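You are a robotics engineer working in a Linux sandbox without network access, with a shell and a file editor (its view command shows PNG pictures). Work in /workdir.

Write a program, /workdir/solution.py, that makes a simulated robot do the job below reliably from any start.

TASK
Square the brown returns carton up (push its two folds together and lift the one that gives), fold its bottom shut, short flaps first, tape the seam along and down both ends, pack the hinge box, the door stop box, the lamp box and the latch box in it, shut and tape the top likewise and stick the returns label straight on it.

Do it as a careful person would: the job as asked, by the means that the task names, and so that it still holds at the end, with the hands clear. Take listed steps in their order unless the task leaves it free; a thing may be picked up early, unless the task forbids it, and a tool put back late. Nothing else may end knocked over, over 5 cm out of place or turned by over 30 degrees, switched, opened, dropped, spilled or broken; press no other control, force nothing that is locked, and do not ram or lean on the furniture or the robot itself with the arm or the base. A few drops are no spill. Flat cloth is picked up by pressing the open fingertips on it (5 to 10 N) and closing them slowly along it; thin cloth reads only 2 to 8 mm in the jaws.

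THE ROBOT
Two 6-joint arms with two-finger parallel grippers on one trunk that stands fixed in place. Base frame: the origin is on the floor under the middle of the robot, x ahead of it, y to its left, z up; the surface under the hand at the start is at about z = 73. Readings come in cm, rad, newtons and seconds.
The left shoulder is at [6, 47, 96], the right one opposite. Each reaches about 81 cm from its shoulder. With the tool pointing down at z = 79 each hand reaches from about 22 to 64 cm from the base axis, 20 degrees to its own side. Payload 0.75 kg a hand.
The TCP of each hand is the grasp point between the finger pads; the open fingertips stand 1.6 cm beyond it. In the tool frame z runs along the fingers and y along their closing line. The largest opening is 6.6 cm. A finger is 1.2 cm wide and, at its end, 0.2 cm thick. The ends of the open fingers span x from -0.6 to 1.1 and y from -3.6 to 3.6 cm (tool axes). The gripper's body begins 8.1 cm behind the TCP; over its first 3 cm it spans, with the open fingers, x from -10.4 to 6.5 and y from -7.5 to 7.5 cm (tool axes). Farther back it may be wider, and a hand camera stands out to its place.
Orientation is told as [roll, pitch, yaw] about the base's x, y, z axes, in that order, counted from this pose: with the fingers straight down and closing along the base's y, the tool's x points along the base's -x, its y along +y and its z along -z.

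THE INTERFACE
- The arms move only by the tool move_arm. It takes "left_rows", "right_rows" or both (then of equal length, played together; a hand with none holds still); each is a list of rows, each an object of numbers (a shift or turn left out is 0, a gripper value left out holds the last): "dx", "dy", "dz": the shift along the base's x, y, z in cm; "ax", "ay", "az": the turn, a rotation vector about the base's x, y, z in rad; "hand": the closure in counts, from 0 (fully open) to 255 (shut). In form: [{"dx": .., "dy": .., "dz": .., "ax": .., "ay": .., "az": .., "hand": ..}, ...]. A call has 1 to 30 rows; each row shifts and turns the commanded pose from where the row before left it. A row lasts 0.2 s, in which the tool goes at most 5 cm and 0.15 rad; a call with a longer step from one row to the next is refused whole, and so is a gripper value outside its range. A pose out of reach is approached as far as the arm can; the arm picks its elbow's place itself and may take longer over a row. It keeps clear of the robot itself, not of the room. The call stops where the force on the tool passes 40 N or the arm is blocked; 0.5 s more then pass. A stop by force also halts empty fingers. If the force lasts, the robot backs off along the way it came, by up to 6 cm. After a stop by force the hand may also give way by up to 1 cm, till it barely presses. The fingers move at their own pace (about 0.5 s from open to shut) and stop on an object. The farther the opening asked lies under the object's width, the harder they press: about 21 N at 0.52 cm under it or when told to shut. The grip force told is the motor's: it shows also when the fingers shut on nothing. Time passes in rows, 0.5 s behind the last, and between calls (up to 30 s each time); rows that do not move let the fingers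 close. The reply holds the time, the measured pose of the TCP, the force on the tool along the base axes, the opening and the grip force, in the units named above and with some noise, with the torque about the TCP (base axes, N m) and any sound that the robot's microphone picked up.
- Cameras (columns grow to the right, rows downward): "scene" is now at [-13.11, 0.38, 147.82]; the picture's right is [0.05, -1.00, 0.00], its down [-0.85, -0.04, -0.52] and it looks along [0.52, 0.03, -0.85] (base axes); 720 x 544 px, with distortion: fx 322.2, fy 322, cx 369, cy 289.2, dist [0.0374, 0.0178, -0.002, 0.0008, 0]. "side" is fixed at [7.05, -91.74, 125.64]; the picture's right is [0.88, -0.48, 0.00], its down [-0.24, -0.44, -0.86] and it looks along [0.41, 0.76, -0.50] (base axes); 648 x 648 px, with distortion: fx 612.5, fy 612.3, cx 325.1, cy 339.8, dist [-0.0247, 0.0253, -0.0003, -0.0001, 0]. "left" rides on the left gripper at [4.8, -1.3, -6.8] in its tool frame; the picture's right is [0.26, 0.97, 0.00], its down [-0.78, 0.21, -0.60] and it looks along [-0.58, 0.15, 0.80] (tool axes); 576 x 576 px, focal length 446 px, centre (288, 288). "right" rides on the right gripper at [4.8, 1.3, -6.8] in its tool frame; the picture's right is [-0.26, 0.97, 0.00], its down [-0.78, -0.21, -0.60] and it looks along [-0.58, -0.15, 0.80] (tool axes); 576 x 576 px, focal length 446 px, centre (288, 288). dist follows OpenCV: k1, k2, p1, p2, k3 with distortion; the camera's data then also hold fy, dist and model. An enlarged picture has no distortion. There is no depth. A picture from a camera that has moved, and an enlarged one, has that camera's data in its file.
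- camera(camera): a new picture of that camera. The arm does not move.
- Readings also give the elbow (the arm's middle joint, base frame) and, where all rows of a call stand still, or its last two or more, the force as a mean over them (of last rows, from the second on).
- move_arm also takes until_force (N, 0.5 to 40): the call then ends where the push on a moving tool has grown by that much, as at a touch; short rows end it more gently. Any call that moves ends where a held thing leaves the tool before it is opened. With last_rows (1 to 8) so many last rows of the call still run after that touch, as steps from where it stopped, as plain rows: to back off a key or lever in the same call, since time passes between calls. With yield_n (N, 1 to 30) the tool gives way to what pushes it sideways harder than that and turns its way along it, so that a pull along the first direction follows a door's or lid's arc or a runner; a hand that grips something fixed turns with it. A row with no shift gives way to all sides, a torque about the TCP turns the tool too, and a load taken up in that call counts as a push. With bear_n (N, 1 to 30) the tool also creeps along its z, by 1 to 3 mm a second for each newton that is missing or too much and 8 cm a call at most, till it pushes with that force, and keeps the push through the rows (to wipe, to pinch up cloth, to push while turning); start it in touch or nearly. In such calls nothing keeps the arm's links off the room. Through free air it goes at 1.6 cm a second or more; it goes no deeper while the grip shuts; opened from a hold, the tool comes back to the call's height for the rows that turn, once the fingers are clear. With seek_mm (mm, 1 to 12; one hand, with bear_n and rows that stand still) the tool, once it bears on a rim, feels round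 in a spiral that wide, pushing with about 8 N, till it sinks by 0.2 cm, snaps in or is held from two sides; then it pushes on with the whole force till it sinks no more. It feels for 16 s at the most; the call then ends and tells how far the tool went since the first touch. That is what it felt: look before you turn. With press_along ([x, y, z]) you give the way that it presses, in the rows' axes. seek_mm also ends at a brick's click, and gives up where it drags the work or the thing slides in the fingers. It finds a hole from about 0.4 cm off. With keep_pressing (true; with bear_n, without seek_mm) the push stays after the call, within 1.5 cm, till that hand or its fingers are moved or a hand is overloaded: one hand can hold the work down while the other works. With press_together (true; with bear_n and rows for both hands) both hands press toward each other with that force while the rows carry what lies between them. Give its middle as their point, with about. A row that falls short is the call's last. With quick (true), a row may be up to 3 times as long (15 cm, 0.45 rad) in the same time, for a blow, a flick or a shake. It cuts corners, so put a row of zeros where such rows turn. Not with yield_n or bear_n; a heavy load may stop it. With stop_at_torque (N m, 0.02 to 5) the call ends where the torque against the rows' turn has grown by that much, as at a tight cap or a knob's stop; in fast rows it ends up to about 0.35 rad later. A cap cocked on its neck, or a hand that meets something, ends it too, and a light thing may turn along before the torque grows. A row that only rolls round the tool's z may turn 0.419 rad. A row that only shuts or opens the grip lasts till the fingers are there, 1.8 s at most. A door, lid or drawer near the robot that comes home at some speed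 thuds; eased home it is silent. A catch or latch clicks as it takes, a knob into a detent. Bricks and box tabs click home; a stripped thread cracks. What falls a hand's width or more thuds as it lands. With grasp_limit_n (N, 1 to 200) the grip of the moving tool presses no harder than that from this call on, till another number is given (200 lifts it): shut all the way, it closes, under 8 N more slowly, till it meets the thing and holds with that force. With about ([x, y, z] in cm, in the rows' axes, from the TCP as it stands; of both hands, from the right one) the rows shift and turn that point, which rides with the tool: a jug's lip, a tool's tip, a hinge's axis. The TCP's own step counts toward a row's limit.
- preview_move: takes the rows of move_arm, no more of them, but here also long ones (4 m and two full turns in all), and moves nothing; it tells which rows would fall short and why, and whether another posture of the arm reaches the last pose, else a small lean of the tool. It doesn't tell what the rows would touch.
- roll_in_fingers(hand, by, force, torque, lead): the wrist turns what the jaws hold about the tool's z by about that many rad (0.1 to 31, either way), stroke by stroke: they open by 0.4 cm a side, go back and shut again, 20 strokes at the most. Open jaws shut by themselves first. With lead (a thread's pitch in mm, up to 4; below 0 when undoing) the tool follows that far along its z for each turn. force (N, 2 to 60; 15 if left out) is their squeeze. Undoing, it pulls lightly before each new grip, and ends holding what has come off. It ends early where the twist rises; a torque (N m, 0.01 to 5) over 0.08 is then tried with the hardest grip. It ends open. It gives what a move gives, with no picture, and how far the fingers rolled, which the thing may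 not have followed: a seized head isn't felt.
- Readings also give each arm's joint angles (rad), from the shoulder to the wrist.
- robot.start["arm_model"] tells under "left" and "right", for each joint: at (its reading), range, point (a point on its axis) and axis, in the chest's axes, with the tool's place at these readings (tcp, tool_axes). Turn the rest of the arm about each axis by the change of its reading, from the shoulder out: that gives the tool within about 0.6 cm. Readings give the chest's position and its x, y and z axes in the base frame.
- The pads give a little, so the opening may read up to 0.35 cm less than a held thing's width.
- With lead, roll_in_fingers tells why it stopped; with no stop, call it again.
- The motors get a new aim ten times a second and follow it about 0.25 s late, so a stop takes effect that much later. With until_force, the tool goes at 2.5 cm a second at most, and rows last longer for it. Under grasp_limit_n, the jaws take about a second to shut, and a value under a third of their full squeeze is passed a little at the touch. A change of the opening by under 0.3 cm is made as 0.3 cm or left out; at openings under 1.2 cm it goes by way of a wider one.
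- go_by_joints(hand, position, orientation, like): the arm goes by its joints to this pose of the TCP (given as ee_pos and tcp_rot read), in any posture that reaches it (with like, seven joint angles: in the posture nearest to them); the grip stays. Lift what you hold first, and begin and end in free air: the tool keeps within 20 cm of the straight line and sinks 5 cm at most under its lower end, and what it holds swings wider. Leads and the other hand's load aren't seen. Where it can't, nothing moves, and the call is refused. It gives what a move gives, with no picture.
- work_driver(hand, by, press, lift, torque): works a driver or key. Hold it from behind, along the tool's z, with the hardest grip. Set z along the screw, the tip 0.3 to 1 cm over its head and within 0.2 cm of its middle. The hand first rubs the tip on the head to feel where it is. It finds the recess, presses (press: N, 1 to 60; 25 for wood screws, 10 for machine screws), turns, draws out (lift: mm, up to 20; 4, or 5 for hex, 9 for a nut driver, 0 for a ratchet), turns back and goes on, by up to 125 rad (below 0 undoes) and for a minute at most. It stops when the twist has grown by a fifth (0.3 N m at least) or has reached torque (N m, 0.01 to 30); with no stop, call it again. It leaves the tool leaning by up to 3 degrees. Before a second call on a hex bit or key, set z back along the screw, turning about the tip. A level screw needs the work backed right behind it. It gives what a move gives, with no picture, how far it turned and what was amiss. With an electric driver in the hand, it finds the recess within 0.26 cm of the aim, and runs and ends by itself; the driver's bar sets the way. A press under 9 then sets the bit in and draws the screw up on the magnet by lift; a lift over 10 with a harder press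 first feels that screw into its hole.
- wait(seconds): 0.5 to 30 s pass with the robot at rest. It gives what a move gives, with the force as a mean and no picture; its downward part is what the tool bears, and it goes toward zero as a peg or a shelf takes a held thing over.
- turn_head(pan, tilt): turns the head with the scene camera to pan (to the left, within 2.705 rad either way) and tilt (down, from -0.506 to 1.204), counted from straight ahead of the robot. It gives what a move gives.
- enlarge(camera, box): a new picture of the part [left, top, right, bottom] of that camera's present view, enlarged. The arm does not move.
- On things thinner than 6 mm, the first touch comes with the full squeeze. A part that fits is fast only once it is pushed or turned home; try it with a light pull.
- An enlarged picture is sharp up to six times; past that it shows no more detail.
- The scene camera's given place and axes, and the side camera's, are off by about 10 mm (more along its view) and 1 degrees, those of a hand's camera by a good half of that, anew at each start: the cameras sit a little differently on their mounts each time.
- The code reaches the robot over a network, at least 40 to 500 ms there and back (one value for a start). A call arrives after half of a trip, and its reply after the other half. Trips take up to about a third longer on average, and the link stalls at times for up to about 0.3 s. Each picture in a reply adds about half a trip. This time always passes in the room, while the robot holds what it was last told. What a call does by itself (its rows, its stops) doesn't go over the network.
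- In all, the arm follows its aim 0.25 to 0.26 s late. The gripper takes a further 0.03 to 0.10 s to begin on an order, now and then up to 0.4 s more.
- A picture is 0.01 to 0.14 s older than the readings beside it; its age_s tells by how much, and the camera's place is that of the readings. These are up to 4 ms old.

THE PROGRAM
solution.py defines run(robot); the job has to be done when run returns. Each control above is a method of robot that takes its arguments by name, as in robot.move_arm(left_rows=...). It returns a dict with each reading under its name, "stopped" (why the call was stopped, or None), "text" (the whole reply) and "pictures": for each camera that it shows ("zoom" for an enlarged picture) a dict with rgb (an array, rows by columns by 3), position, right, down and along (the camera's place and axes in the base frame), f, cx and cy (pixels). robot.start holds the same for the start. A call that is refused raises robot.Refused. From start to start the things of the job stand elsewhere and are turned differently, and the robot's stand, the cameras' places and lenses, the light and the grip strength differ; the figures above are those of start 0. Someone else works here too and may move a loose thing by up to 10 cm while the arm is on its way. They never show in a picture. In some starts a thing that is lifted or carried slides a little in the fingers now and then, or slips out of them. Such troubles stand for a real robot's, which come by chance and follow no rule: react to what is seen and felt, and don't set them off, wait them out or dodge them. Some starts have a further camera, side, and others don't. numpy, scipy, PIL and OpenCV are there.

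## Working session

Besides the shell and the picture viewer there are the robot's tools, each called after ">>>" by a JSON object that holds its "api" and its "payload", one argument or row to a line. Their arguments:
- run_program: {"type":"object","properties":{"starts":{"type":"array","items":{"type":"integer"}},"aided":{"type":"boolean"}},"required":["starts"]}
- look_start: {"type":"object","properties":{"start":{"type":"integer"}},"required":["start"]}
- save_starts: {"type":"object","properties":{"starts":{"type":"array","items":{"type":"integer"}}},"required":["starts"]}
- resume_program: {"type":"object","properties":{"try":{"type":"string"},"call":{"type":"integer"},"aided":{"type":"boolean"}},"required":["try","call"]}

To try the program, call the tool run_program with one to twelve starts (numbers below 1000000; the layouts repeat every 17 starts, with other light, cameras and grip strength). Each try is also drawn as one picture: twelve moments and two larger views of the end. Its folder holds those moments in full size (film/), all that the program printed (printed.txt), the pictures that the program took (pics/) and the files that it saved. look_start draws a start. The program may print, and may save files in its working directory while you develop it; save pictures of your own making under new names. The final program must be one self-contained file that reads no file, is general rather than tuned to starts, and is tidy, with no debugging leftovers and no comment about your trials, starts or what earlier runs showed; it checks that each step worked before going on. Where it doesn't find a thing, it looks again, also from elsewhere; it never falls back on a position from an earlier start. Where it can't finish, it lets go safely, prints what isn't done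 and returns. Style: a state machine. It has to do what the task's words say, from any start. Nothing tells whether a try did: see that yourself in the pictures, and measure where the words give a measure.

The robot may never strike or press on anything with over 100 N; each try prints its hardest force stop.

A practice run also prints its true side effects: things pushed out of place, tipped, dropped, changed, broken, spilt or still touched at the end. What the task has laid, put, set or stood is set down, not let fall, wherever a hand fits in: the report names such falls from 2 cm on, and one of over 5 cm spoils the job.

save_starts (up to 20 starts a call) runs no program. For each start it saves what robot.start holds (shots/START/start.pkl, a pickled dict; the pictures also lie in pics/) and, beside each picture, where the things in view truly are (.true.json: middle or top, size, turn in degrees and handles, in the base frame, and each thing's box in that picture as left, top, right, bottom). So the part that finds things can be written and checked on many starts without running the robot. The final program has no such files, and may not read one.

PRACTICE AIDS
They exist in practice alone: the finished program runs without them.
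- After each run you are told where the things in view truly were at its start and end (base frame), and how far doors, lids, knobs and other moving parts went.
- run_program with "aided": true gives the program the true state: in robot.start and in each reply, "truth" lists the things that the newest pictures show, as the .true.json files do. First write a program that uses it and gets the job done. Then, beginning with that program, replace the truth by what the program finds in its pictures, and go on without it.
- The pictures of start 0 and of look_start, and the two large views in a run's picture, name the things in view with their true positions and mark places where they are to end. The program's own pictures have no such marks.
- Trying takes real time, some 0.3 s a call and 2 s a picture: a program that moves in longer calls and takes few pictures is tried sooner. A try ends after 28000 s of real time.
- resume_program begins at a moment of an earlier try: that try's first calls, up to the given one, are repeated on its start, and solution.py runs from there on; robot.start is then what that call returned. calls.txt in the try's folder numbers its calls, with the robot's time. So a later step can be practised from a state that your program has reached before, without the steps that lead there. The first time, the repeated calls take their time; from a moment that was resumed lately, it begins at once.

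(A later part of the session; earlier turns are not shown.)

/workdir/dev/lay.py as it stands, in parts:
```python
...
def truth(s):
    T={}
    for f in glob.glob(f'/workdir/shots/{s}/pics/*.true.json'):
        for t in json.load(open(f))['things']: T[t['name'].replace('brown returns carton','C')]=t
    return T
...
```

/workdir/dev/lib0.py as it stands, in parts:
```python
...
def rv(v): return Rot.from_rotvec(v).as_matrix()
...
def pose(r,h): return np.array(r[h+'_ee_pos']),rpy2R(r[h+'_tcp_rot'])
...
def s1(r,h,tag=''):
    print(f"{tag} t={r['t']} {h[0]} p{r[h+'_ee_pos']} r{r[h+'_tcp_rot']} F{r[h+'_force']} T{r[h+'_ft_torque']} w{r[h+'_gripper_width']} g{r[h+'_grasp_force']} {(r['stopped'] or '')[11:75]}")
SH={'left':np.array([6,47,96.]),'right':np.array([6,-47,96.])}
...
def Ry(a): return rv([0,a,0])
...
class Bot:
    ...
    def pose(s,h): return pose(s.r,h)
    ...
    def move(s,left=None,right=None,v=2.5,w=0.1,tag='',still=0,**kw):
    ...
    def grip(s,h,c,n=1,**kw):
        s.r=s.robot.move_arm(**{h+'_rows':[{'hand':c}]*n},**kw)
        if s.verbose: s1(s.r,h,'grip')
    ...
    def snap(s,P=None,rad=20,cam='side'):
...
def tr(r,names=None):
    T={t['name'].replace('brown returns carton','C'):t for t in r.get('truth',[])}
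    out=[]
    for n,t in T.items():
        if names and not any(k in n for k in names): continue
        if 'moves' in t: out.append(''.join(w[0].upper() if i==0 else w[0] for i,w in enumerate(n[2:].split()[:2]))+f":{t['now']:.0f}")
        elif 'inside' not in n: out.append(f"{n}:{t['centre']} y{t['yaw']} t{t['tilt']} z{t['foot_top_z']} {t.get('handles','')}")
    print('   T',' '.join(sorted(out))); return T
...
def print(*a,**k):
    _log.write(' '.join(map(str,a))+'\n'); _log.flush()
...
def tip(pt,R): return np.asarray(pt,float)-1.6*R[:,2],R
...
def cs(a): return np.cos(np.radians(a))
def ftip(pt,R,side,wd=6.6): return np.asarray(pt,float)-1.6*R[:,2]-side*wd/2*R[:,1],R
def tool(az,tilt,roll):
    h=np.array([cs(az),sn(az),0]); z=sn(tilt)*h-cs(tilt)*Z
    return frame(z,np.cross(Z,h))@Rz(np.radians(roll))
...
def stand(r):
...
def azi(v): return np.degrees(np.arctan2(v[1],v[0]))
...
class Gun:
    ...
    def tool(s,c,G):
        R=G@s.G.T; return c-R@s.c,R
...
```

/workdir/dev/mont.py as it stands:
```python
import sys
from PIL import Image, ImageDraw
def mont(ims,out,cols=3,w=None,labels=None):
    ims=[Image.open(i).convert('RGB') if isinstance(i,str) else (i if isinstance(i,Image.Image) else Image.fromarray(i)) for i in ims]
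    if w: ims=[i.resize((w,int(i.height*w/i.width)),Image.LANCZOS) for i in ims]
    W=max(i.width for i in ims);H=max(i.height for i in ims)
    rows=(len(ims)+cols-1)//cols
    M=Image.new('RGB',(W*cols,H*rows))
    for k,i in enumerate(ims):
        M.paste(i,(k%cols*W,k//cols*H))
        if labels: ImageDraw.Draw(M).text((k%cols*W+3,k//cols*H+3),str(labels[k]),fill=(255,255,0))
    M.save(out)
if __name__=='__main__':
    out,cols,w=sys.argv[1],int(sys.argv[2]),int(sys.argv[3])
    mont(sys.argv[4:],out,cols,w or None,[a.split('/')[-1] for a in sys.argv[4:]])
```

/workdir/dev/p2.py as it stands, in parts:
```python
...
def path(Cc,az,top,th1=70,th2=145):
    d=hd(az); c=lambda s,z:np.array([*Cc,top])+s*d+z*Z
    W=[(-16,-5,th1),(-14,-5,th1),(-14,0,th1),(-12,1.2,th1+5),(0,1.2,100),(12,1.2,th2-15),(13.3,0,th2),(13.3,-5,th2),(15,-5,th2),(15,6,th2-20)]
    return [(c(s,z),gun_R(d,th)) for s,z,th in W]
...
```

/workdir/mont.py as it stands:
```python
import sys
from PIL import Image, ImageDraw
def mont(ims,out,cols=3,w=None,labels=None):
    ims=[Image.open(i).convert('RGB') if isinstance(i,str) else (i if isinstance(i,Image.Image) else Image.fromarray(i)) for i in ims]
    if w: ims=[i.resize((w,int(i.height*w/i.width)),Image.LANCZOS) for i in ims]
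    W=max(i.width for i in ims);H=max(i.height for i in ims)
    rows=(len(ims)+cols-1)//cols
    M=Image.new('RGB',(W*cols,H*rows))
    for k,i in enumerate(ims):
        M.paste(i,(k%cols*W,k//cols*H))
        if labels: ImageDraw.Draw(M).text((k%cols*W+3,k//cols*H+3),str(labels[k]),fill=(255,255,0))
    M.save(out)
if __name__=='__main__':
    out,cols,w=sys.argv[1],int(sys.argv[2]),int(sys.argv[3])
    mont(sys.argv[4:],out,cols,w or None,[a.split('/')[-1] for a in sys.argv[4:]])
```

```bash
cd /workdir && cat dev/geo.py dev/cam.py dev/lay.py dev/mk.py last.sh; cat dev/p5.py
```

```text
import numpy as np, cv2, itertools
from scipy.spatial import ConvexHull
import builtins
_src=open('/workdir/dev/lib0.py').read().replace("_log=open('log.txt','w')","").replace("def print(*a,**k):","def _p(*a,**k):")
exec(_src)
def boxpts(lo,hi): return np.array(list(itertools.product(*zip(lo,hi))),float)
def grip_parts(h,wd=0):
    P={}
    for s in(1,-1):
        a=wd/2
        P['f%d'%s]=np.array([[x,s*y,z] for z,xs,ys in((1.6,(-0.5,0.7),(a,a+0.2)),(-5.3,(-2.7,2.7),(a+0.45,a+2.4)),(-8.1,(-2,2),(a+0.6,a+2.4))) for x in xs for y in ys])
    P['rail']=boxpts([-3.6,-7.5,-10.7],[3,7.5,-8.1])
    sg=1 if h=='right' else -1
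    P['cam']=np.array([[5.2+dx,sg*1.4+y,-7.9+dz] for dx,dz in((1.3,0),(0,1.3),(-1.3,0),(0,-1.3)) for y in(-1.1,1.1)])
    P['d405']=np.array([[x,y,z] for x,z in((-10.4,-9.5),(-11.6,-12),(-7,-14.5),(-4,-14),(-4,-11.5)) for y in(-2.2,2.2)])
    P['wrist']=boxpts([-3.3,-3.3,-21.5],[3.3,3.3,-10.7])
    return P
def link(a,b,r):
    d=unit(b-a); s=unit(np.cross(d,[0,0,1.])) if abs(d[2])<.99 else X; t=np.cross(d,s)
    return np.array([p+i*r*s+j*r*t for p in(a,b) for i in(-1,1) for j in(-1,1)])
def arm_parts(h,p,R,wd=0):
    P={h[0]+'.'+k:p+v@R.T for k,v in grip_parts(h,wd).items()}
    q=ik(h,p,R)
    if q:
        _,_,e,w=fk(h,q[0]); P[h[0]+'.fore']=link(e,w,2.6); P[h[0]+'.upper']=link(SH[h],e,2.6)
    return P
def gun_parts(c,G):
    a=np.linspace(0,2*np.pi,14,endpoint=False); cyl=lambda u,v,r,w0,w1:np.array([[u+r*np.cos(t),v+r*np.sin(t),w] for t in a for w in(w0,w1)])
    P={'handle':boxpts([-6,-1,-1.6],[6,1,1.6]),'roll':cyl(13.3,3.25,5.3,-2.6,2.6),'roller':cyl(23.5,-2.7,1.2,-2.6,2.6),
       'blade':boxpts([22.1,-1.4,-2.5],[22.5,-0.2,2.5]),'plate':np.array([[u,v,w] for u,v in((4,-1.3),(4,3.7),(14,5),(23.5,-2),(23.5,-3.4),(19,-2.3)) for w in(-2.9,-2.7)])}
    return {'g.'+k:np.asarray(c)+(v-ROLLER)@G.T for k,v in P.items()}
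def obb(c,size,yaw): return np.asarray(c)+boxpts(-np.array(size)/2,np.array(size)/2)@Rz(np.radians(yaw)).T
def dist(A,B):
    "distance between two convex hulls (Gilbert iterations), 0 when they overlap"
    v=A.mean(0)-B.mean(0)
    for _ in range(80):
        w=A[np.argmin(A@v)]-B[np.argmax(B@v)]; d=v-w; dd=d@d
        if v@v<1e-4 : return 0.
        if v@d<=2e-3*(v@v) or dd<1e-9: break
        v=v-min(1,(v@d)/dd)*d
    n=unit(v); return max(0.,(A@n).min()-(B@n).max())
def clear(PA,PB,skip=(),top=3,lim=6):
    out=[]
    for a,A in PA.items():
        for b,B in PB.items():
            if any(i in a and j in b for i,j in skip): continue
            gap=np.maximum(A.min(0)-B.max(0),B.min(0)-A.max(0)).max()
            if gap<lim: out.append((round(dist(A,B),1),a,b))
    return sorted(out)[:top]
WORLD={'table':boxpts([22,-75,68],[100,55,73]),'plat':boxpts([-20,-62,70],[17,62,83.3])}
def draw(parts,az,el,centre=(38,-20,90),s=6,size=(520,460)):
    f=-np.array([cs(el)*cs(az),cs(el)*sn(az),sn(el)]); r=unit(np.cross(f,Z)); d=np.cross(f,r)
    im=np.full((size[1],size[0],3),255,np.uint8); zb=np.full(im.shape[:2],1e9); yy,xx=np.mgrid[:size[1],:size[0]]
    col={'l':(90,160,90),'r':(100,120,200),'g':(230,140,40),'c':(190,150,100),'t':(235,225,200),'p':(120,120,120)}
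    for k,V in parts.items():
        H=ConvexHull(V,qhull_options='QJ'); Q=(V-centre)@np.stack([r,d,f],1); Q[:,:2]=Q[:,:2]*s+np.array(size)/2
        for t,eq in zip(H.simplices,H.equations):
            if eq[:3]@f>=-1e-3: continue
            m=np.zeros(zb.shape,np.uint8); cv2.fillConvexPoly(m,np.round(Q[t,:2]).astype(np.int32),1)
            try: co=np.linalg.solve(np.c_[Q[t,:2],np.ones(3)],Q[t,2])
            except Exception: continue
            z=np.clip(co[0]*xx+co[1]*yy+co[2],Q[t,2].min(),Q[t,2].max()); m=(m>0)&(z<zb); zb[m]=z[m]
            im[m]=np.array(col.get(k[0],(200,80,160)))*(0.65+0.35*eq[:3]@unit([-.4,-.3,.85]))
    return im
def carton_parts(C,e,H=10.1,long=(0,0),short=(0,0),under=False):
    "upright carton; C = middle of its floor; flap angles 0 = straight up, 90 = shut"
    n=np.cross(Z,e); F=np.stack([e,n,Z],1); top=H+(8.5 if under else 0); P={}
    for s in(1,-1):
        P['c.lw%d'%s]=boxpts([-12,s*8.5-.17,0],[12,s*8.5+.17,top]); P['c.sw%d'%s]=boxpts([s*12-.17,-8.5,0],[s*12+.17,8.5,top-.3])
        a=long[s<0]; P['c.lf%d'%s]=np.array([[x,s*(8.5-l*sn(a)+t*cs(a)),top+l*cs(a)+t*sn(a)] for x in(-11.8,11.8) for l in(0,8.5) for t in(-.17,.17)])
        a=short[s<0]; P['c.sf%d'%s]=np.array([[s*(12-l*sn(a)+t*cs(a)),y,top-.35+l*cs(a)+t*sn(a)] for y in(-8.1,8.1) for l in(0,8.5) for t in(-.17,.17)])
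    return {k:np.asarray(C)+v@F.T for k,v in P.items()}
def slab(o,a,b,t=0.17):
    nn=unit(np.cross(a,b)); return np.array([o+i*a+j*b+k*t*nn for i in(0,1) for j in(0,1) for k in(-1,1)])
def carton(C,e,n,th=90,**fl):
    "C = middle of the front wall, e left->right, n bottom->top; flaps Lb,Rb,Fb,Bb,Lt.. in degrees inward"
    C=np.asarray(C,float); m=np.cross(e,n); d=cs(th)*e+sn(th)*m; di=sn(th)*e-cs(th)*m
    W={'F':(C-12*e,24*e,m,5.05),'B':(C-12*e+17*d,24*e,-m,5.05),'L':(C-12*e,17*d,di,4.7),'R':(C+12*e,17*d,-di,4.7)}; P={}
    for k,(o,a,i,hh) in W.items():
        P['c.%sw'%k]=slab(o-hh*n,a,2*hh*n); u=unit(a)
        for s,t in((-1,'b'),(1,'t')):
            an=fl.get(k+t,0); P['c.'+k+t]=slab(o+s*hh*n+0.35*u,a-0.7*u,8.5*(cs(an)*s*n+sn(an)*i))
    return P
def tool(az,tilt,roll):
    "az: heading of the tool's z (deg), tilt from straight down; roll 0: closing level with D405 up, 180: hand camera up, +-90: closing upright"
    h=np.array([cs(az),sn(az),0]); z=sn(tilt)*h-cs(tilt)*Z
    return frame(z,np.cross(Z,h))@Rz(np.radians(roll))
import numpy as np, json, cv2
from PIL import Image
def load(path):
    c=json.load(open(path.replace('.png','.json')))
    for k in('position','right','down','along','dist'):
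        if k in c: c[k]=np.array(c[k],float)
    c['rgb']=np.array(Image.open(path).convert('RGB'))
    return c
def proj(c,P):
    P=np.atleast_2d(P)-c['position']
    x=P@c['right'];y=P@c['down'];z=P@c['along']
    x=x/z;y=y/z
    if 'dist' in c:
        k1,k2,p1,p2,k3=c['dist'];r2=x*x+y*y;g=1+k1*r2+k2*r2*r2+k3*r2**3
        x,y=x*g+2*p1*x*y+p2*(r2+2*x*x),y*g+p1*(r2+2*y*y)+2*p2*x*y
    return np.stack([c['f']*x+c['cx'],c.get('fy',c['f'])*y+c['cy']],-1)
def ray(c,uv):
    uv=np.atleast_2d(np.array(uv,float))
    K=np.array([[c['f'],0,c['cx']],[0,c.get('fy',c['f']),c['cy']],[0,0,1]])
    n=cv2.undistortPoints(uv[:,None],K,c.get('dist',np.zeros(5)))[:,0]
    d=n[:,:1]*c['right']+n[:,1:]*c['down']+c['along']
    return d/np.linalg.norm(d,axis=1,keepdims=True)
def hit(c,uv,z):
    d=ray(c,uv); return c['position']+d*((z-c['position'][2])/d[:,2])[:,None]
def ortho(c,x0,x1,y0,y1,z,s=20):
    xs=np.arange(x1,x0,-1/s);ys=np.arange(y1,y0,-1/s)
    X,Y=np.meshgrid(xs,ys,indexing='ij')
    uv=proj(c,np.stack([X.ravel(),Y.ravel(),np.full(X.size,z)],1)).reshape(*X.shape,2).astype(np.float32)
    return cv2.remap(c['rgb'],uv[...,0],uv[...,1],cv2.INTER_CUBIC)
import json,glob,numpy as np,cv2
from cam import *
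from mont import mont
def truth(s):
    T={}
    for f in glob.glob(f'/workdir/shots/{s}/pics/*.true.json'):
        for t in json.load(open(f))['things']: T[t['name'].replace('brown returns carton','C')]=t
    return T
if __name__=='__main__':
    ims=[]
    for s in range(17):
        c=load(glob.glob(f'/workdir/shots/{s}/pics/*scene.png')[0]); T=truth(s)
        im=ortho(c,12,82,-90,50,73,3.4).copy()
        px=lambda p:(int((50-p[1])*3.4),int((82-p[0])*3.4))
        for r,sh in((62,47),(60,-47)): cv2.circle(im,px((6,sh)),int(r*3.4),(0,255,255),1)
        cv2.drawMarker(im,px((38,-15)),(255,0,0),cv2.MARKER_CROSS,8)
        ims.append(im); C=T.get('C',dict(yaw=0,centre=[0,0])); a=np.radians(C['yaw']); e=np.array([np.cos(a),np.sin(a)]); L=np.array(C['centre'][:2])-12*e
        print(s,'L',L.round(0),'R',(L+41*e).round(0),'yaw',C['yaw'],'dL %.0f'%np.hypot(*(L-[6,47])),'tray',T.get('spares tray',{}).get('centre'),T.get('spares tray',{}).get('yaw'),'lab',T.get('returns label',{}).get('centre'),T.get('returns label',{}).get('yaw'))
    mont(ims,'/workdir/v/a.png',4,476,[str(i) for i in range(17)])
# mk.py TRYNUM CALL : solution.py = lib0 + e1, with the commanded poses of that moment
import sys,glob,pickle,numpy as np
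head=''
if len(sys.argv)>2:
    d=glob.glob('/workdir/runs/%03d_*'%int(sys.argv[1]))[0]
    t=[float(l.split()[1]) for l in open(d+'/calls.txt') if l.split()[0]==sys.argv[2]][0]
    f=open(d+'/hist.pkl','rb'); last=None
    while True:
        try: c,r=pickle.load(f)
        except EOFError: break
        if r['t']<=t+0.06: last=c
    if last: head='CMD0='+repr({h:(p.round(3).tolist(),R.round(5).tolist()) for h,(p,R) in last.items()})+'\n'
    else: print('no cmd found')
open('/workdir/solution.py','w').write(open('/workdir/dev/lib0.py').read()+head+open('/workdir/dev/e1.py').read())
#!/bin/bash
# last.sh [cols] [width]: print log of the newest run and montage its pictures
D=$(ls -d runs/* | tail -1); echo $D; date
[ -z "$Q" ] && cut -c1-${W:-200} $(find $D -name log.txt)
python3 -c "import cv2,numpy;cv2.imwrite(\"v/a.png\",numpy.zeros((8,8,3),numpy.uint8))"
F=$(ls $D/pics/*.png | grep "${G:-zoom}"); [ -n "$F" ] && python3 mont.py v/a.png ${1:-4} ${2:-480} $F
from geo import *
def hand(h,c,e,roll,beta,gap=12.1):
    d=e if h=='left' else -e
    R0=tool(azi(d),90,0); R=rv(np.radians(roll)*e)@R0
    return R
def pose_(h,c,e,roll,beta):
    d=e if h=='left' else -e
    R=hand(h,c,e,roll,0)@Ry(np.radians(beta))
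    return tip(c-12.1*d,R)
def trace(h,q,poses):
    Q=[q]; p,R=fk(h,q)[:2]
    for p1,R1 in poses:
        s=ik(h,p1,R1)
        if not s: return None
        q1=min(s,key=lambda x:abs(x-q).max())
        if abs(q1-q).max()>.9: return None
        q=q1; Q.append(q)
    return np.array(Q)
if __name__=='__main__':
  for Cc,az in(((40,-23),-58),((40,-23),-68),((37.4,-25.5),-66)):
    e=hd(az)
    for h in('left','right'):
      for r0,r1 in((-180,0),(180,0),(-155,25),(155,-25),(0,180),(0,-180),(25,-155),(-25,155),(-135,45),(135,-45)):
        W=[]
        for f in np.linspace(0,1,25):
            r=r0+(r1-r0)*f; z=85.4+(79.4-85.4)*f+7*np.sin(np.pi*f)
            W.append(pose_(h,np.array([*Cc,z]),e,r,22*cs(r)))
        out=[]
        for q in ik(h,*W[0]):
            Q=trace(h,q,W[1:])
            if Q is not None: out.append((round(float(min((Q-QLO).min(),(QHI-Q).min())),2),round(float(abs(Q[:,4]).min()),2),Q[0],Q[-1]))
        low=[round(float(min(v[:,2].min() for v in arm_parts(h,*w,6.6).values())),1) for w in (W[0],W[12],W[-1])]
        if out: print(Cc,az,h,r0,r1,low,max(out,key=lambda x:x[0]))
```

```bash
cd /workdir && python3 dev/lay.py; python3 - <<'E'
import sys; sys.path.insert(0,'dev')
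from lay import truth
for s in range(17):
    T=truth(s); print(s,[ (k,v.get('centre'),v.get('yaw'),v.get('handles')) for k,v in T.items() if 'gun' in k])
for k,v in truth(14).items(): print(k,{a:b for a,b in v.items() if a not in('name','box')})
E
```

```text
0 L [ 35. -10.] R [ 45. -50.] yaw -76.0 dL 64 tray [34.9, 11.3, 73.6] -87.0 lab [50.4, 1.5, 80.5] -61.0
1 L [39. -2.] R [ 36. -42.] yaw -93.0 dL 58 tray [34.8, 13.2, 73.6] 83.0 lab [50.9, 8.3, 80.5] -104.0
2 L [38.  3.] R [ 36. -38.] yaw -93.0 dL 55 tray [34.4, 15.0, 73.6] 3.0 lab [52.4, 18.9, 80.5] -77.0
3 L [ 47. -10.] R [ 47. -51.] yaw -90.0 dL 70 tray [38.4, 13.8, 73.6] -71.0 lab [56.9, 5.7, 80.5] -90.0
4 L [49. -3.] R [ 38. -42.] yaw -106.0 dL 66 tray [34.3, 15.1, 73.6] 8.0 lab [52.4, 7.9, 80.5] -78.0
5 L [47. -9.] R [ 47. -50.] yaw -90.0 dL 69 tray [40.4, 14.9, 73.6] 12.0 lab [59.0, 9.5, 80.5] -65.0
6 L [44. -0.] R [ 44. -42.] yaw -90.0 dL 61 tray [38.7, 13.5, 73.6] -89.0 lab [58.1, 14.8, 80.5] -124.0
7 L [ 43. -13.] R [ 51. -53.] yaw -78.0 dL 70 tray [37.4, 13.0, 73.6] 96.0 lab [51.8, 9.9, 80.5] -83.0
8 L [37.  7.] R [ 41. -34.] yaw -84.0 dL 51 tray [34.3, 26.3, 73.6] 79.0 lab [55.6, 23.1, 80.5] -115.0
9 L [-12.   0.] R [29.  0.] yaw 0 dL 50 tray [34.7, 14.7, 73.6] -69.0 lab [52.4, 22.3, 80.5] -114.0
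10 L [48. -1.] R [ 43. -42.] yaw -96.0 dL 64 tray [36.6, 13.9, 73.6] 117.0 lab [54.8, 13.7, 80.5] -86.0
11 L [ 36. -15.] R [ 53. -52.] yaw -65.0 dL 69 tray [33.0, 10.9, 73.6] 85.0 lab [49.1, 4.7, 80.5] -69.0
12 L [47. -5.] R [ 43. -46.] yaw -96.0 dL 66 tray [35.3, 10.3, 73.6] -99.0 lab [54.4, 10.2, 80.5] -107.0
13 L [54. -4.] R [ 42. -44.] yaw -107.0 dL 70 tray [39.9, 21.4, 73.6] 90.0 lab [57.8, 10.4, 80.5] -75.0
14 L [42.  0.] R [ 42. -41.] yaw -90.0 dL 59 tray [36.4, 18.5, 73.6] -95.0 lab [51.9, 15.7, 80.5] -90.0
15 L [45. -3.] R [ 45. -44.] yaw -90.0 dL 63 tray [38.7, 19.2, 73.6] 75.0 lab [58.4, 6.0, 80.5] -90.0
16 L [41.  0.] R [ 51. -39.] yaw -76.0 dL 58 tray [40.3, 29.2, 73.6] -175.0 lab [58.5, 22.5, 80.5] -106.0
0 []
1 []
2 []
3 []
4 []
5 []
6 []
7 []
8 []
9 []
10 []
11 []
12 []
13 []
14 []
15 []
16 []
C {'centre': [42.0, -11.8, 73.2], 'size': [24.0, 10.1, 0.4], 'yaw': -90.0, 'tilt': 0, 'foot_top_z': [73.0, 73.3]}
hinge box {'centre': [32.9, 24.1, 74.9], 'size': [6.4, 4.0, 3.0], 'yaw': -95.0, 'tilt': 0, 'foot_top_z': [73.4, 76.4]}
C inside {'top': [37.5, -11.8, 81.8], 'size': [22.8, 15.8], 'yaw': -90.0}
door stop box {'centre': [31.9, 13.9, 75.4], 'size': [6.0, 4.0, 4.0], 'yaw': -95.0, 'tilt': 0, 'foot_top_z': [73.4, 77.4]}
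lamp box {'centre': [40.7, 23.3, 76.3], 'size': [5.0, 4.4, 5.8], 'yaw': -95.0, 'tilt': 0, 'foot_top_z': [73.4, 79.2]}
latch box {'centre': [39.9, 13.1, 75.1], 'size': [6.6, 3.6, 3.4], 'yaw': -95.0, 'tilt': 0, 'foot_top_z': [73.4, 76.8]}
returns label {'centre': [51.9, 15.7, 80.5], 'size': [7.6, 11.4, 0.0], 'yaw': -90.0, 'tilt': 0, 'foot_top_z': [80.4, 80.6]}
C left bottom flap {'centre': [33.0, -8.3, 73.9], 'handles': [[29.5, -11.0, 74.0]], 'moves': 'turns', 'axis': [0.0, -1.0, 0.03], 'pivot': [37.3, -8.3, 73.9], 'now': 0.0, 'shut_open': [90.0, 0.0]}
C front bottom flap {'centre': [32.6, -11.8, 73.2], 'handles': [[29.1, -7.9, 73.2]], 'moves': 'turns', 'axis': [0.0, 1.0, 0.0], 'pivot': [36.9, -11.8, 73.2], 'now': 0.0, 'shut_open': [90.0, 0.0]}
C left wall {'centre': [42.0, -8.3, 73.9], 'moves': 'turns', 'axis': [-1.0, 0.0, 0.0], 'pivot': [42.0, -16.8, 74.0], 'now': 2.0, 'shut_open': [90.0, 0.0]}
C back bottom flap {'centre': [32.6, -28.8, 74.2], 'handles': [[29.1, -32.7, 74.2]], 'moves': 'turns', 'axis': [0.0, -1.0, 0.0], 'pivot': [36.9, -28.8, 74.2], 'now': 0.0, 'shut_open': [90.0, 0.0]}
C back wall {'centre': [42.0, -28.8, 74.2], 'moves': 'turns', 'axis': [-1.0, 0.0, 0.0], 'pivot': [42.0, -40.8, 74.0], 'now': 178.0, 'shut_open': [90.0, 0.0]}
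C left top flap {'centre': [51.0, -8.3, 73.9], 'handles': [[54.5, -8.3, 73.9]], 'moves': 'turns', 'axis': [0.0, 1.0, -0.03], 'pivot': [46.7, -8.3, 73.9], 'now': 0.0, 'shut_open': [90.0, 0.0]}
C front top flap {'centre': [51.4, -11.8, 73.2], 'handles': [[54.9, -11.8, 73.2]], 'moves': 'turns', 'axis': [0.0, -1.0, 0.0], 'pivot': [47.1, -11.8, 73.2], 'now': 0.0, 'shut_open': [90.0, 0.0]}
C right bottom flap {'centre': [33.0, -32.3, 73.5], 'handles': [[29.5, -29.6, 73.4]], 'moves': 'turns', 'axis': [0.0, 1.0, -0.03], 'pivot': [37.3, -32.3, 73.5], 'now': -0.0, 'shut_open': [90.0, 0.0]}
spares tray {'centre': [36.4, 18.5, 73.6], 'size': [20.0, 15.0, 1.2], 'yaw': -95.0, 'tilt': 0, 'foot_top_z': [73.0, 74.2]}
```

View /workdir/v/a.png

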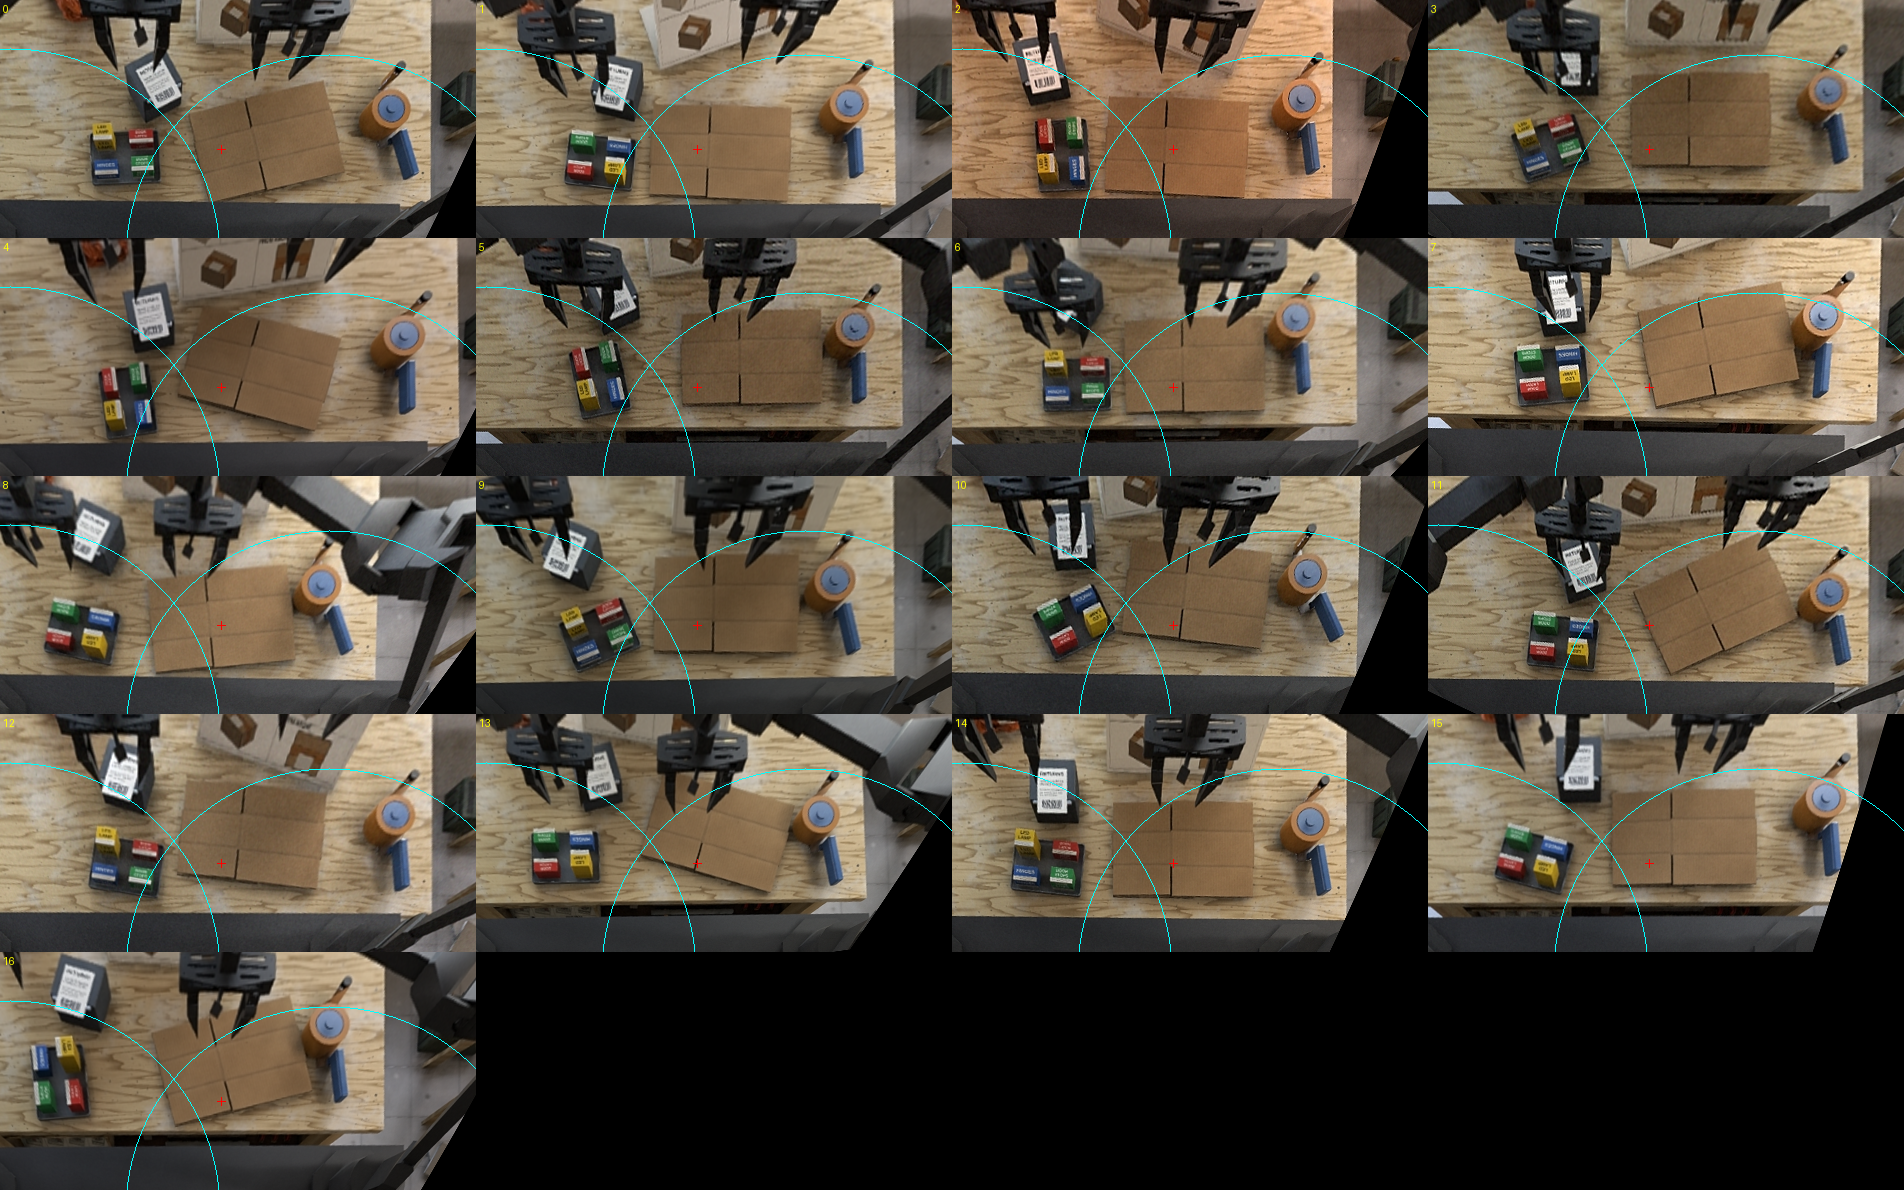

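```bash
cd /workdir
cat > dev/e1.py <<'E'
def endpose(h,c,e,roll,beta,gap=12.17):
    d=e if h=='left' else -e
    R=rv(np.radians(roll)*e)@tool(azi(d),90,0)@Ry(np.radians(beta))
    return tip(c-gap*d,R)
def both(b,rows,c,F):
    rr=[dict(zip(('dx','dy','dz','ax','ay','az'),map(float,x))) for x in rows]
    b.r=b.robot.move_arm(left_rows=rr,right_rows=rr,bear_n=F,press_together=True,about=[float(x) for x in c-b.pose('right')[0]])
    for h in SH: b.cmd[h]=b.pose(h); s1(b.r,h,'both')
    ex=[l for l in b.r['text'].split('\n') if not l.startswith(('t:','left_','right_','chest','head','left joints','right joints'))]
    if ex: print('    !',ex)
def rel(b,**goal):
    for h in goal: b.cmd[h]=b.pose(h)
    b.move(**goal)
def run(robot):
    b=Bot(robot); H=('left','right')
    b.cmd['right']=b.pose('right')
    r=robot.camera(camera='scene'); L,A,R_,B,th,e,m=stand(r); c=(L+R_)/2+85.4*Z
    R0={'left':-160,'right':-180}
    b.move(**{h:[endpose(h,c+5*Z,e,R0[h],-22,16)]+[endpose(h,c+5*Z,e,R0[h]*(1-f),-22*cs(180*f),16) for f in(.2,.4,.6,.8,1)] for h in H})
    for kind,beta,cl in(('e',0,0),('e',12,0),('e',12,255),('e',28,255),('e',-8,255),('c',25,0),('c',40,0)):
        r=robot.camera(camera='scene'); L,A,R_,B,th,e,m=stand(r); c=(L+R_)/2+87*Z
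        def at(h,gap,up=0):
            if kind=='e': return endpose(h,c+up*Z,e,0,beta,12.2+gap)
            d=e if h=='left' else -e; R=tool(azi(d),90-beta,-90 if h=='left' else 90); low=-np.sign(R[2,1])
            return ftip(c*[1,1,0]+(91.9+up-6.6*cs(beta)+.4)*Z-(12.2+gap)*d,R,low)
        def look():
            r=b.snap(c,24); tr(r,['C']); print('   gap',(b.pose('right')[0]-b.pose('left')[0])@e)
        print('=====',kind,beta,cl)
        b.verbose=False
        if kind=='c': rel(b,**{h:(b.pose(h)[0]+5*Z,b.pose(h)[1]) for h in H}); rel(b,**{h:at(h,3,4) for h in H})
        for h in H: b.grip(h,cl)
        rel(b,**{h:at(h,2.5) for h in H}); rel(b,**{h:at(h,1) for h in H}); rel(b,**{h:at(h,.7) for h in H})
        both(b,[np.zeros(6)]*8,c,6)
        both(b,[np.r_[0,0,.5,0,0,0]]*8,c,6); look()
        both(b,[np.r_[0,0,-.5,0,0,0]]*7,c,6)
        rel(b,**{h:at(h,3) for h in H})
E
python3 dev/mk.py 57 325
```

```text
(no output)
```

>>> {"api": "resume_program", "payload": {
  "try": "057_start14",
  "call": 325,
  "aided": true
}}

```text
start 14: the program ran to its end; ended at 452 s after 85 calls; force stops 0; side effects: returns carton left is still touched; returns carton back bottom is still touched; returns carton front bottom is still touched; picture: runs/062_start14/film.png
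truly, at the start (base frame, cm): brown returns carton middle [42.0, -11.8, 73.2], turned -90.0 degrees; hinge box middle [32.9, 24.1, 74.9], turned -95.0 degrees; brown returns carton inside top [37.5, -11.8, 81.8], turned -90.0 degrees; door stop box middle [31.9, 13.9, 75.4], turned -95.0 degrees; lamp box middle [40.7, 23.3, 76.3], turned -95.0 degrees; latch box middle [39.9, 13.1, 75.1], turned -95.0 degrees; returns label middle [51.9, 15.7, 80.5], turned -90.0 degrees; brown returns carton left bottom flap middle [33.0, -8.3, 73.9], turned to 0.0 degrees (shut 90.0, open 0.0); brown returns carton front bottom flap middle [32.6, -11.8, 73.2], turned to 0.0 degrees (shut 90.0, open 0.0); brown returns carton left wall middle [42.0, -8.3, 73.9], turned to 2.0 degrees (shut 90.0, open 0.0); brown returns carton back bottom flap middle [32.6, -28.8, 74.2], turned to 0.0 degrees (shut 90.0, open 0.0); brown returns carton back wall middle [42.0, -28.8, 74.2], turned to 178.0 degrees (shut 90.0, open 0.0); brown returns carton left top flap middle [51.0, -8.3, 73.9], turned to 0.0 degrees (shut 90.0, open 0.0); brown returns carton front top flap middle [51.4, -11.8, 73.2], turned to 0.0 degrees (shut 90.0, open 0.0); brown returns carton right bottom flap middle [33.0, -32.3, 73.5], turned to -0.0 degrees (shut 90.0, open 0.0); spares tray middle [36.4, 18.5, 73.6], turned -95.0 degrees
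truly, at the end (base frame, cm): brown returns carton middle [29.4, -28.0, 86.8], turned -71.0 degrees; hinge box middle [32.9, 24.1, 74.9], turned -95.0 degrees; brown returns carton inside top [37.6, -25.2, 91.3], turned -71.0 degrees; door stop box middle [31.9, 13.9, 75.4], turned -95.0 degrees; lamp box middle [40.7, 23.3, 76.3], turned -95.0 degrees; latch box middle [39.9, 13.1, 75.1], turned -95.0 degrees; returns label middle [51.9, 15.7, 80.5], turned -90.0 degrees; brown returns carton right wall middle [41.6, -36.5, 86.6], turned to 90.6 degrees (shut 90.0, open 0.0); brown returns carton right bottom flap middle [40.2, -32.5, 91.4], turned to 89.9 degrees (shut 90.0, open 0.0); brown returns carton left wall middle [33.5, -13.6, 87.0], turned to 90.6 degrees (shut 90.0, open 0.0); brown returns carton left bottom flap middle [35.0, -17.7, 91.6], turned to 89.9 degrees (shut 90.0, open 0.0); brown returns carton front bottom flap middle [33.5, -26.7, 91.9], turned to 90.1 degrees (shut 90.0, open 0.0); brown returns carton back bottom flap middle [41.7, -23.6, 91.9], turned to 90.1 degrees (shut 90.0, open 0.0); brown returns carton right top flap middle [41.6, -36.4, 77.6], turned to 0.9 degrees (shut 90.0, open 0.0); brown returns carton left top flap middle [33.5, -13.4, 78.0], turned to -1.0 degrees (shut 90.0, open 0.0); brown returns carton back wall middle [45.7, -22.1, 86.8], turned to 89.4 degrees (shut 90.0, open 0.0)
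truly, parts that move: brown returns carton left bottom flap turns from 90 (shut) to 0 (open) degrees: 0 at the start, 0 to 90 on the way, 89.9 at the end; brown returns carton front bottom flap turns from 90 (shut) to 0 (open) degrees: 0 at the start, 0 to 90.2 on the way, 90.1 at the end; brown returns carton left wall turns from 90 (shut) to 0 (open) degrees: 2 at the start, 2 to 90.7 on the way, 90.6 at the end; brown returns carton back bottom flap turns from 90 (shut) to 0 (open) degrees: 0 at the start, 0 to 90.2 on the way, 90.1 at the end; brown returns carton back wall turns from 90 (shut) to 0 (open) degrees: 178 at the start, 89.3 to 178 on the way, 89.4 at the end; brown returns carton left top flap turns from 90 (shut) to 0 (open) degrees: 0 at the start, -1 to 0 on the way, -1 at the end; brown returns carton front top flap turns from 90 (shut) to 0 (open) degrees: 0 at the start, 0 to 1.4 on the way, 1.2 at the end; brown returns carton right bottom flap turns from 90 (shut) to 0 (open) degrees: -0 at the start, -0 to 90 on the way, 89.9 at the end
```

```bash
cd /workdir && W=220 ./last.sh 4 480
```

```text
runs/062_start14
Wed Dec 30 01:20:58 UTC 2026
 t=360.5 l p[30.34, -8.36, 88.21] r[-0.007, -1.129, -1.148] F[1.0, 1.6, -4.0] T[-0.09, 0.02, 0.0] w6.59 g0.1 
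 t=360.5 r p[44.55, -41.33, 90.29] r[0.071, -1.206, 1.935] F[8.8, -1.5, -3.7] T[-0.03, 0.12, 0.07] w6.58 g0.2 
===== e 0 0
both t=367.5 l p[31.82, -13.21, 86.93] r[-2.248, -1.569, 1.086] F[-5.8, 14.7, 6.5] T[-0.09, -0.03, -0.23] w6.58 g0.1 
both t=367.5 r p[42.84, -38.43, 86.46] r[2.028, -1.55, -0.067] F[9.4, -7.8, -4.1] T[-0.03, 0.09, 0.29] w6.57 g0.0 
both t=369.6 l p[31.86, -13.54, 89.07] r[-0.171, -1.545, -0.993] F[-0.1, 0.1, -6.8] T[-0.12, 0.01, -0.25] w6.59 g0.0 
both t=369.6 r p[42.98, -38.78, 90.16] r[1.735, -1.557, 0.215] F[9.5, -9.4, -5.1] T[-0.19, -0.14, 0.29] w6.58 g0.0 
   T Bb:90 Bw:89 C:[29.7, -29.7, 89.6] y-66.0 t90 z[83.7, 95.4]  Fb:90 Ft:1 Lb:90 Lt:-1 Lw:91 Rb:90 Rt:1 Rw:91
   gap 27.580682578760335
both t=371.8 l p[31.79, -13.38, 86.92] r[-0.155, -1.555, -1.01] F[-7.3, 16.3, 5.9] T[0.07, 0.03, -0.3] w6.59 g0.0 
both t=371.8 r p[42.83, -38.73, 87.63] r[1.848, -1.562, 0.098] F[-0.8, -7.7, 3.0] T[0.02, -0.02, 0.36] w6.58 g0.0 
===== e 12 0
both t=379.2 l p[32.34, -13.09, 87.21] r[-0.014, -1.358, -1.154] F[-6.2, 15.6, 5.6] T[-0.25, 0.04, -0.29] w6.59 g0.0 
both t=379.2 r p[42.9, -38.72, 87.25] r[-0.014, -1.354, 1.963] F[9.6, -7.0, -4.5] T[0.01, 0.05, 0.27] w6.58 g0.1 
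both t=381.3 l p[32.37, -13.13, 87.9] r[-0.005, -1.3, -1.159] F[-3.7, 10.2, -6.3] T[-0.12, -0.02, -0.19] w6.59 g0.0 
both t=381.3 r p[42.9, -38.65, 91.21] r[-0.046, -1.348, 1.99] F[9.1, -10.1, -3.3] T[-0.15, -0.08, 0.31] w6.59 g0.1 
   T Bb:90 Bw:89 C:[29.7, -29.5, 89.0] y-67.0 t90 z[82.6, 95.5]  Fb:90 Lb:90 Lt:-1 Lw:91 Rb:90 Rt:1 Rw:91
   gap 27.60581212906002
both t=383.4 l p[32.5, -13.28, 86.96] r[0.0, -1.337, -1.166] F[-7.1, 17.0, 4.9] T[0.11, 0.12, -0.31] w6.58 g0.1 
both t=383.4 r p[42.99, -38.95, 88.65] r[-0.089, -1.344, 2.018] F[2.2, -9.3, 2.6] T[0.11, 0.11, 0.36] w6.58 g0.0 
===== e 12 255
both t=391.4 l p[32.56, -13.29, 87.26] r[-0.004, -1.36, -1.176] F[-6.0, 14.8, 4.5] T[-0.17, -0.07, -0.02] w0.0 g26.0 
both t=391.4 r p[42.94, -38.78, 87.29] r[-0.019, -1.354, 1.958] F[9.8, -7.1, -4.9] T[0.05, 0.14, 0.13] w0.0 g23.2 
both t=393.5 l p[32.59, -13.35, 88.0] r[-0.004, -1.302, -1.173] F[-5.7, 9.7, -6.8] T[-0.13, -0.1, 0.01] w0.0 g26.0 
both t=393.5 r p[43.05, -38.69, 91.3] r[-0.066, -1.349, 1.993] F[10.8, -8.8, -3.8] T[-0.12, -0.11, -0.01] w0.0 g23.7 
   T Bb:90 Bw:89 C:[29.9, -29.7, 89.1] y-68.0 t90 z[82.6, 95.6]  Fb:90 Lb:90 Lt:-1 Lw:91 Rb:90 Rt:1 Rw:91
   gap 27.41399576248826
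both t=395.6 l p[32.73, -13.48, 86.97] r[-0.009, -1.339, -1.167] F[-7.5, 16.8, 4.0] T[0.11, 0.0, -0.01] w0.0 g25.9 
both t=395.6 r p[43.08, -38.94, 88.72] r[-0.103, -1.344, 2.018] F[2.0, -9.5, 3.0] T[0.09, 0.09, -0.01] w0.0 g22.7 
===== e 28 255
both t=403.3 l p[32.76, -13.07, 87.23] r[0.003, -1.066, -1.189] F[-5.8, 14.5, 2.5] T[-0.08, -0.07, -0.05] w0.0 g26.1 
both t=403.3 r p[42.78, -38.93, 87.77] r[0.007, -1.072, 1.922] F[10.3, -6.5, -3.0] T[-0.03, 0.1, 0.11] w0.0 g22.6 
both t=405.5 l p[32.93, -13.28, 88.71] r[-0.002, -1.03, -1.174] F[-1.1, 9.3, -2.2] T[-0.05, 0.02, -0.1] w0.0 g25.3 
both t=405.5 r p[42.7, -39.17, 91.51] r[-0.002, -1.065, 1.913] F[7.4, -8.7, -3.8] T[-0.17, -0.16, -0.01] w0.0 g22.4 
   T Bb:90 Bw:89 C:[29.8, -29.6, 86.8] y-69.0 t90 z[81.6, 92.1]  Fb:90 Lb:90 Lt:-1 Lw:91 Rb:90 Rt:1 Rw:91
   gap 27.6677102561186
both t=407.6 l p[33.2, -13.74, 87.98] r[-0.003, -1.066, -1.174] F[-2.4, 10.2, 3.4] T[0.28, 0.08, 0.1] w0.0 g25.6 
both t=407.6 r p[43.13, -39.56, 89.07] r[-0.044, -1.054, 1.936] F[4.8, -12.4, 2.2] T[0.08, 0.04, -0.04] w0.0 g22.7 
===== e -8 255
both t=415.8 l p[33.09, -13.09, 86.69] r[-3.133, -1.438, 1.941] F[-6.3, 13.5, 4.9] T[-0.13, 0.03, -0.06] w0.0 g25.3 
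both t=415.8 r p[42.36, -38.87, 86.22] r[3.056, -1.422, -1.138] F[8.6, -6.7, -7.1] T[-0.02, 0.09, 0.12] w0.0 g22.6 
both t=418.0 l p[33.32, -13.39, 88.49] r[-3.131, -1.461, 1.944] F[0.4, 0.5, -7.8] T[-0.08, 0.01, 0.04] w0.0 g25.3 
both t=418.0 r p[42.6, -39.14, 90.24] r[3.136, -1.428, -1.234] F[8.2, -9.6, -5.2] T[-0.15, -0.14, -0.01] w0.0 g22.5 
   T Bb:90 Bw:89 C:[29.9, -29.5, 89.6] y-69.0 t90 z[83.4, 95.7]  Fb:90 Ft:1 Lb:90 Lt:-1 Lw:91 Rb:90 Rt:1 Rw:91
   gap 27.363653802293378
both t=420.0 l p[33.31, -13.3, 86.62] r[-3.121, -1.447, 1.932] F[-6.6, 17.3, 6.2] T[0.09, 0.15, 0.0] w0.0 g25.2 
both t=420.0 r p[42.46, -39.12, 87.66] r[-3.133, -1.426, -1.255] F[-0.9, -7.8, 3.6] T[0.0, 0.04, 0.04] w0.0 g23.3 
===== c 25 0
both t=434.0 l p[33.5, -14.42, 89.41] r[-1.12, 0.0, 0.367] F[-5.6, 14.4, 4.1] T[0.11, 0.04, -0.1] w6.59 g0.8 
both t=434.0 r p[42.27, -37.59, 89.39] r[1.136, 0.003, 0.353] F[8.5, -5.5, -2.9] T[-0.22, -0.05, 0.18] w6.59 g0.7 
both t=436.3 l p[33.75, -14.59, 90.5] r[-1.082, 0.002, 0.374] F[-0.7, 7.1, -2.2] T[0.26, 0.08, -0.1] w6.59 g1.0 
both t=436.3 r p[42.11, -37.64, 92.85] r[1.132, 0.012, 0.34] F[4.8, -7.5, -3.7] T[-0.44, -0.21, 0.05] w6.59 g0.8 
   T Bb:90 Bw:89 C:[29.6, -29.3, 87.1] y-70.0 t90 z[81.6, 92.6]  Fb:90 Lb:90 Lt:-1 Lw:91 Rb:90 Rt:1 Rw:91
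   gap 24.51360536260024
both t=438.3 l p[34.11, -15.0, 90.26] r[-1.122, 0.0, 0.379] F[-4.1, 9.3, 4.2] T[0.62, 0.22, 0.03] w6.59 g0.9 
both t=438.3 r p[42.66, -38.22, 90.51] r[1.12, -0.013, 0.321] F[5.8, -10.7, 3.2] T[-0.25, -0.04, 0.09] w6.59 g0.3 
===== c 40 0
both t=447.6 l p[32.7, -12.69, 94.39] r[-1.082, -0.003, 0.356] F[-2.6, 4.9, 4.6] T[-0.01, -0.02, -0.06] w6.57 g0.1 
both t=447.6 r p[41.85, -36.62, 91.52] r[0.88, -0.002, 0.356] F[6.8, -0.7, -2.1] T[-0.01, 0.04, 0.13] w6.59 g0.1 
    ! ['left hand out of reach, approached as far as the arm can: row 5 (row 5: joint 6 at its end (1 is at the shoulder); short by 0.0 cm and 0.0 rad)']
both t=448.4 l p[32.7, -12.7, 94.4] r[-1.082, -0.003, 0.356] F[-2.4, 5.1, 4.3] T[0.02, -0.04, -0.03] w6.57 g0.1 
both t=448.4 r p[41.83, -36.4, 91.94] r[0.878, 0.0, 0.353] F[6.7, -0.4, -2.5] T[-0.07, -0.08, 0.03] w6.59 g0.0 
    ! ['left hand out of reach, approached as far as the arm can: row 1 (row 1: joint 6 at its end (1 is at the shoulder); short by 0.4 cm and 0.0 rad)']
   T Bb:90 Bw:89 C:[29.7, -28.5, 86.6] y-70.0 t90 z[81.6, 91.7]  Fb:90 Lb:90 Lt:-1 Lw:91 Rb:90 Rt:1 Rw:91
   gap 25.392358975791993
both t=450.6 l p[33.21, -13.45, 90.12] r[-1.061, -0.002, 0.367] F[-2.6, 11.2, 5.2] T[0.39, 0.09, 0.11] w6.59 g1.1 
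both t=450.6 r p[41.76, -35.52, 90.0] r[0.873, -0.028, 0.339] F[3.0, -4.4, 10.0] T[0.08, 0.17, 0.12] w6.59 g0.5 
```

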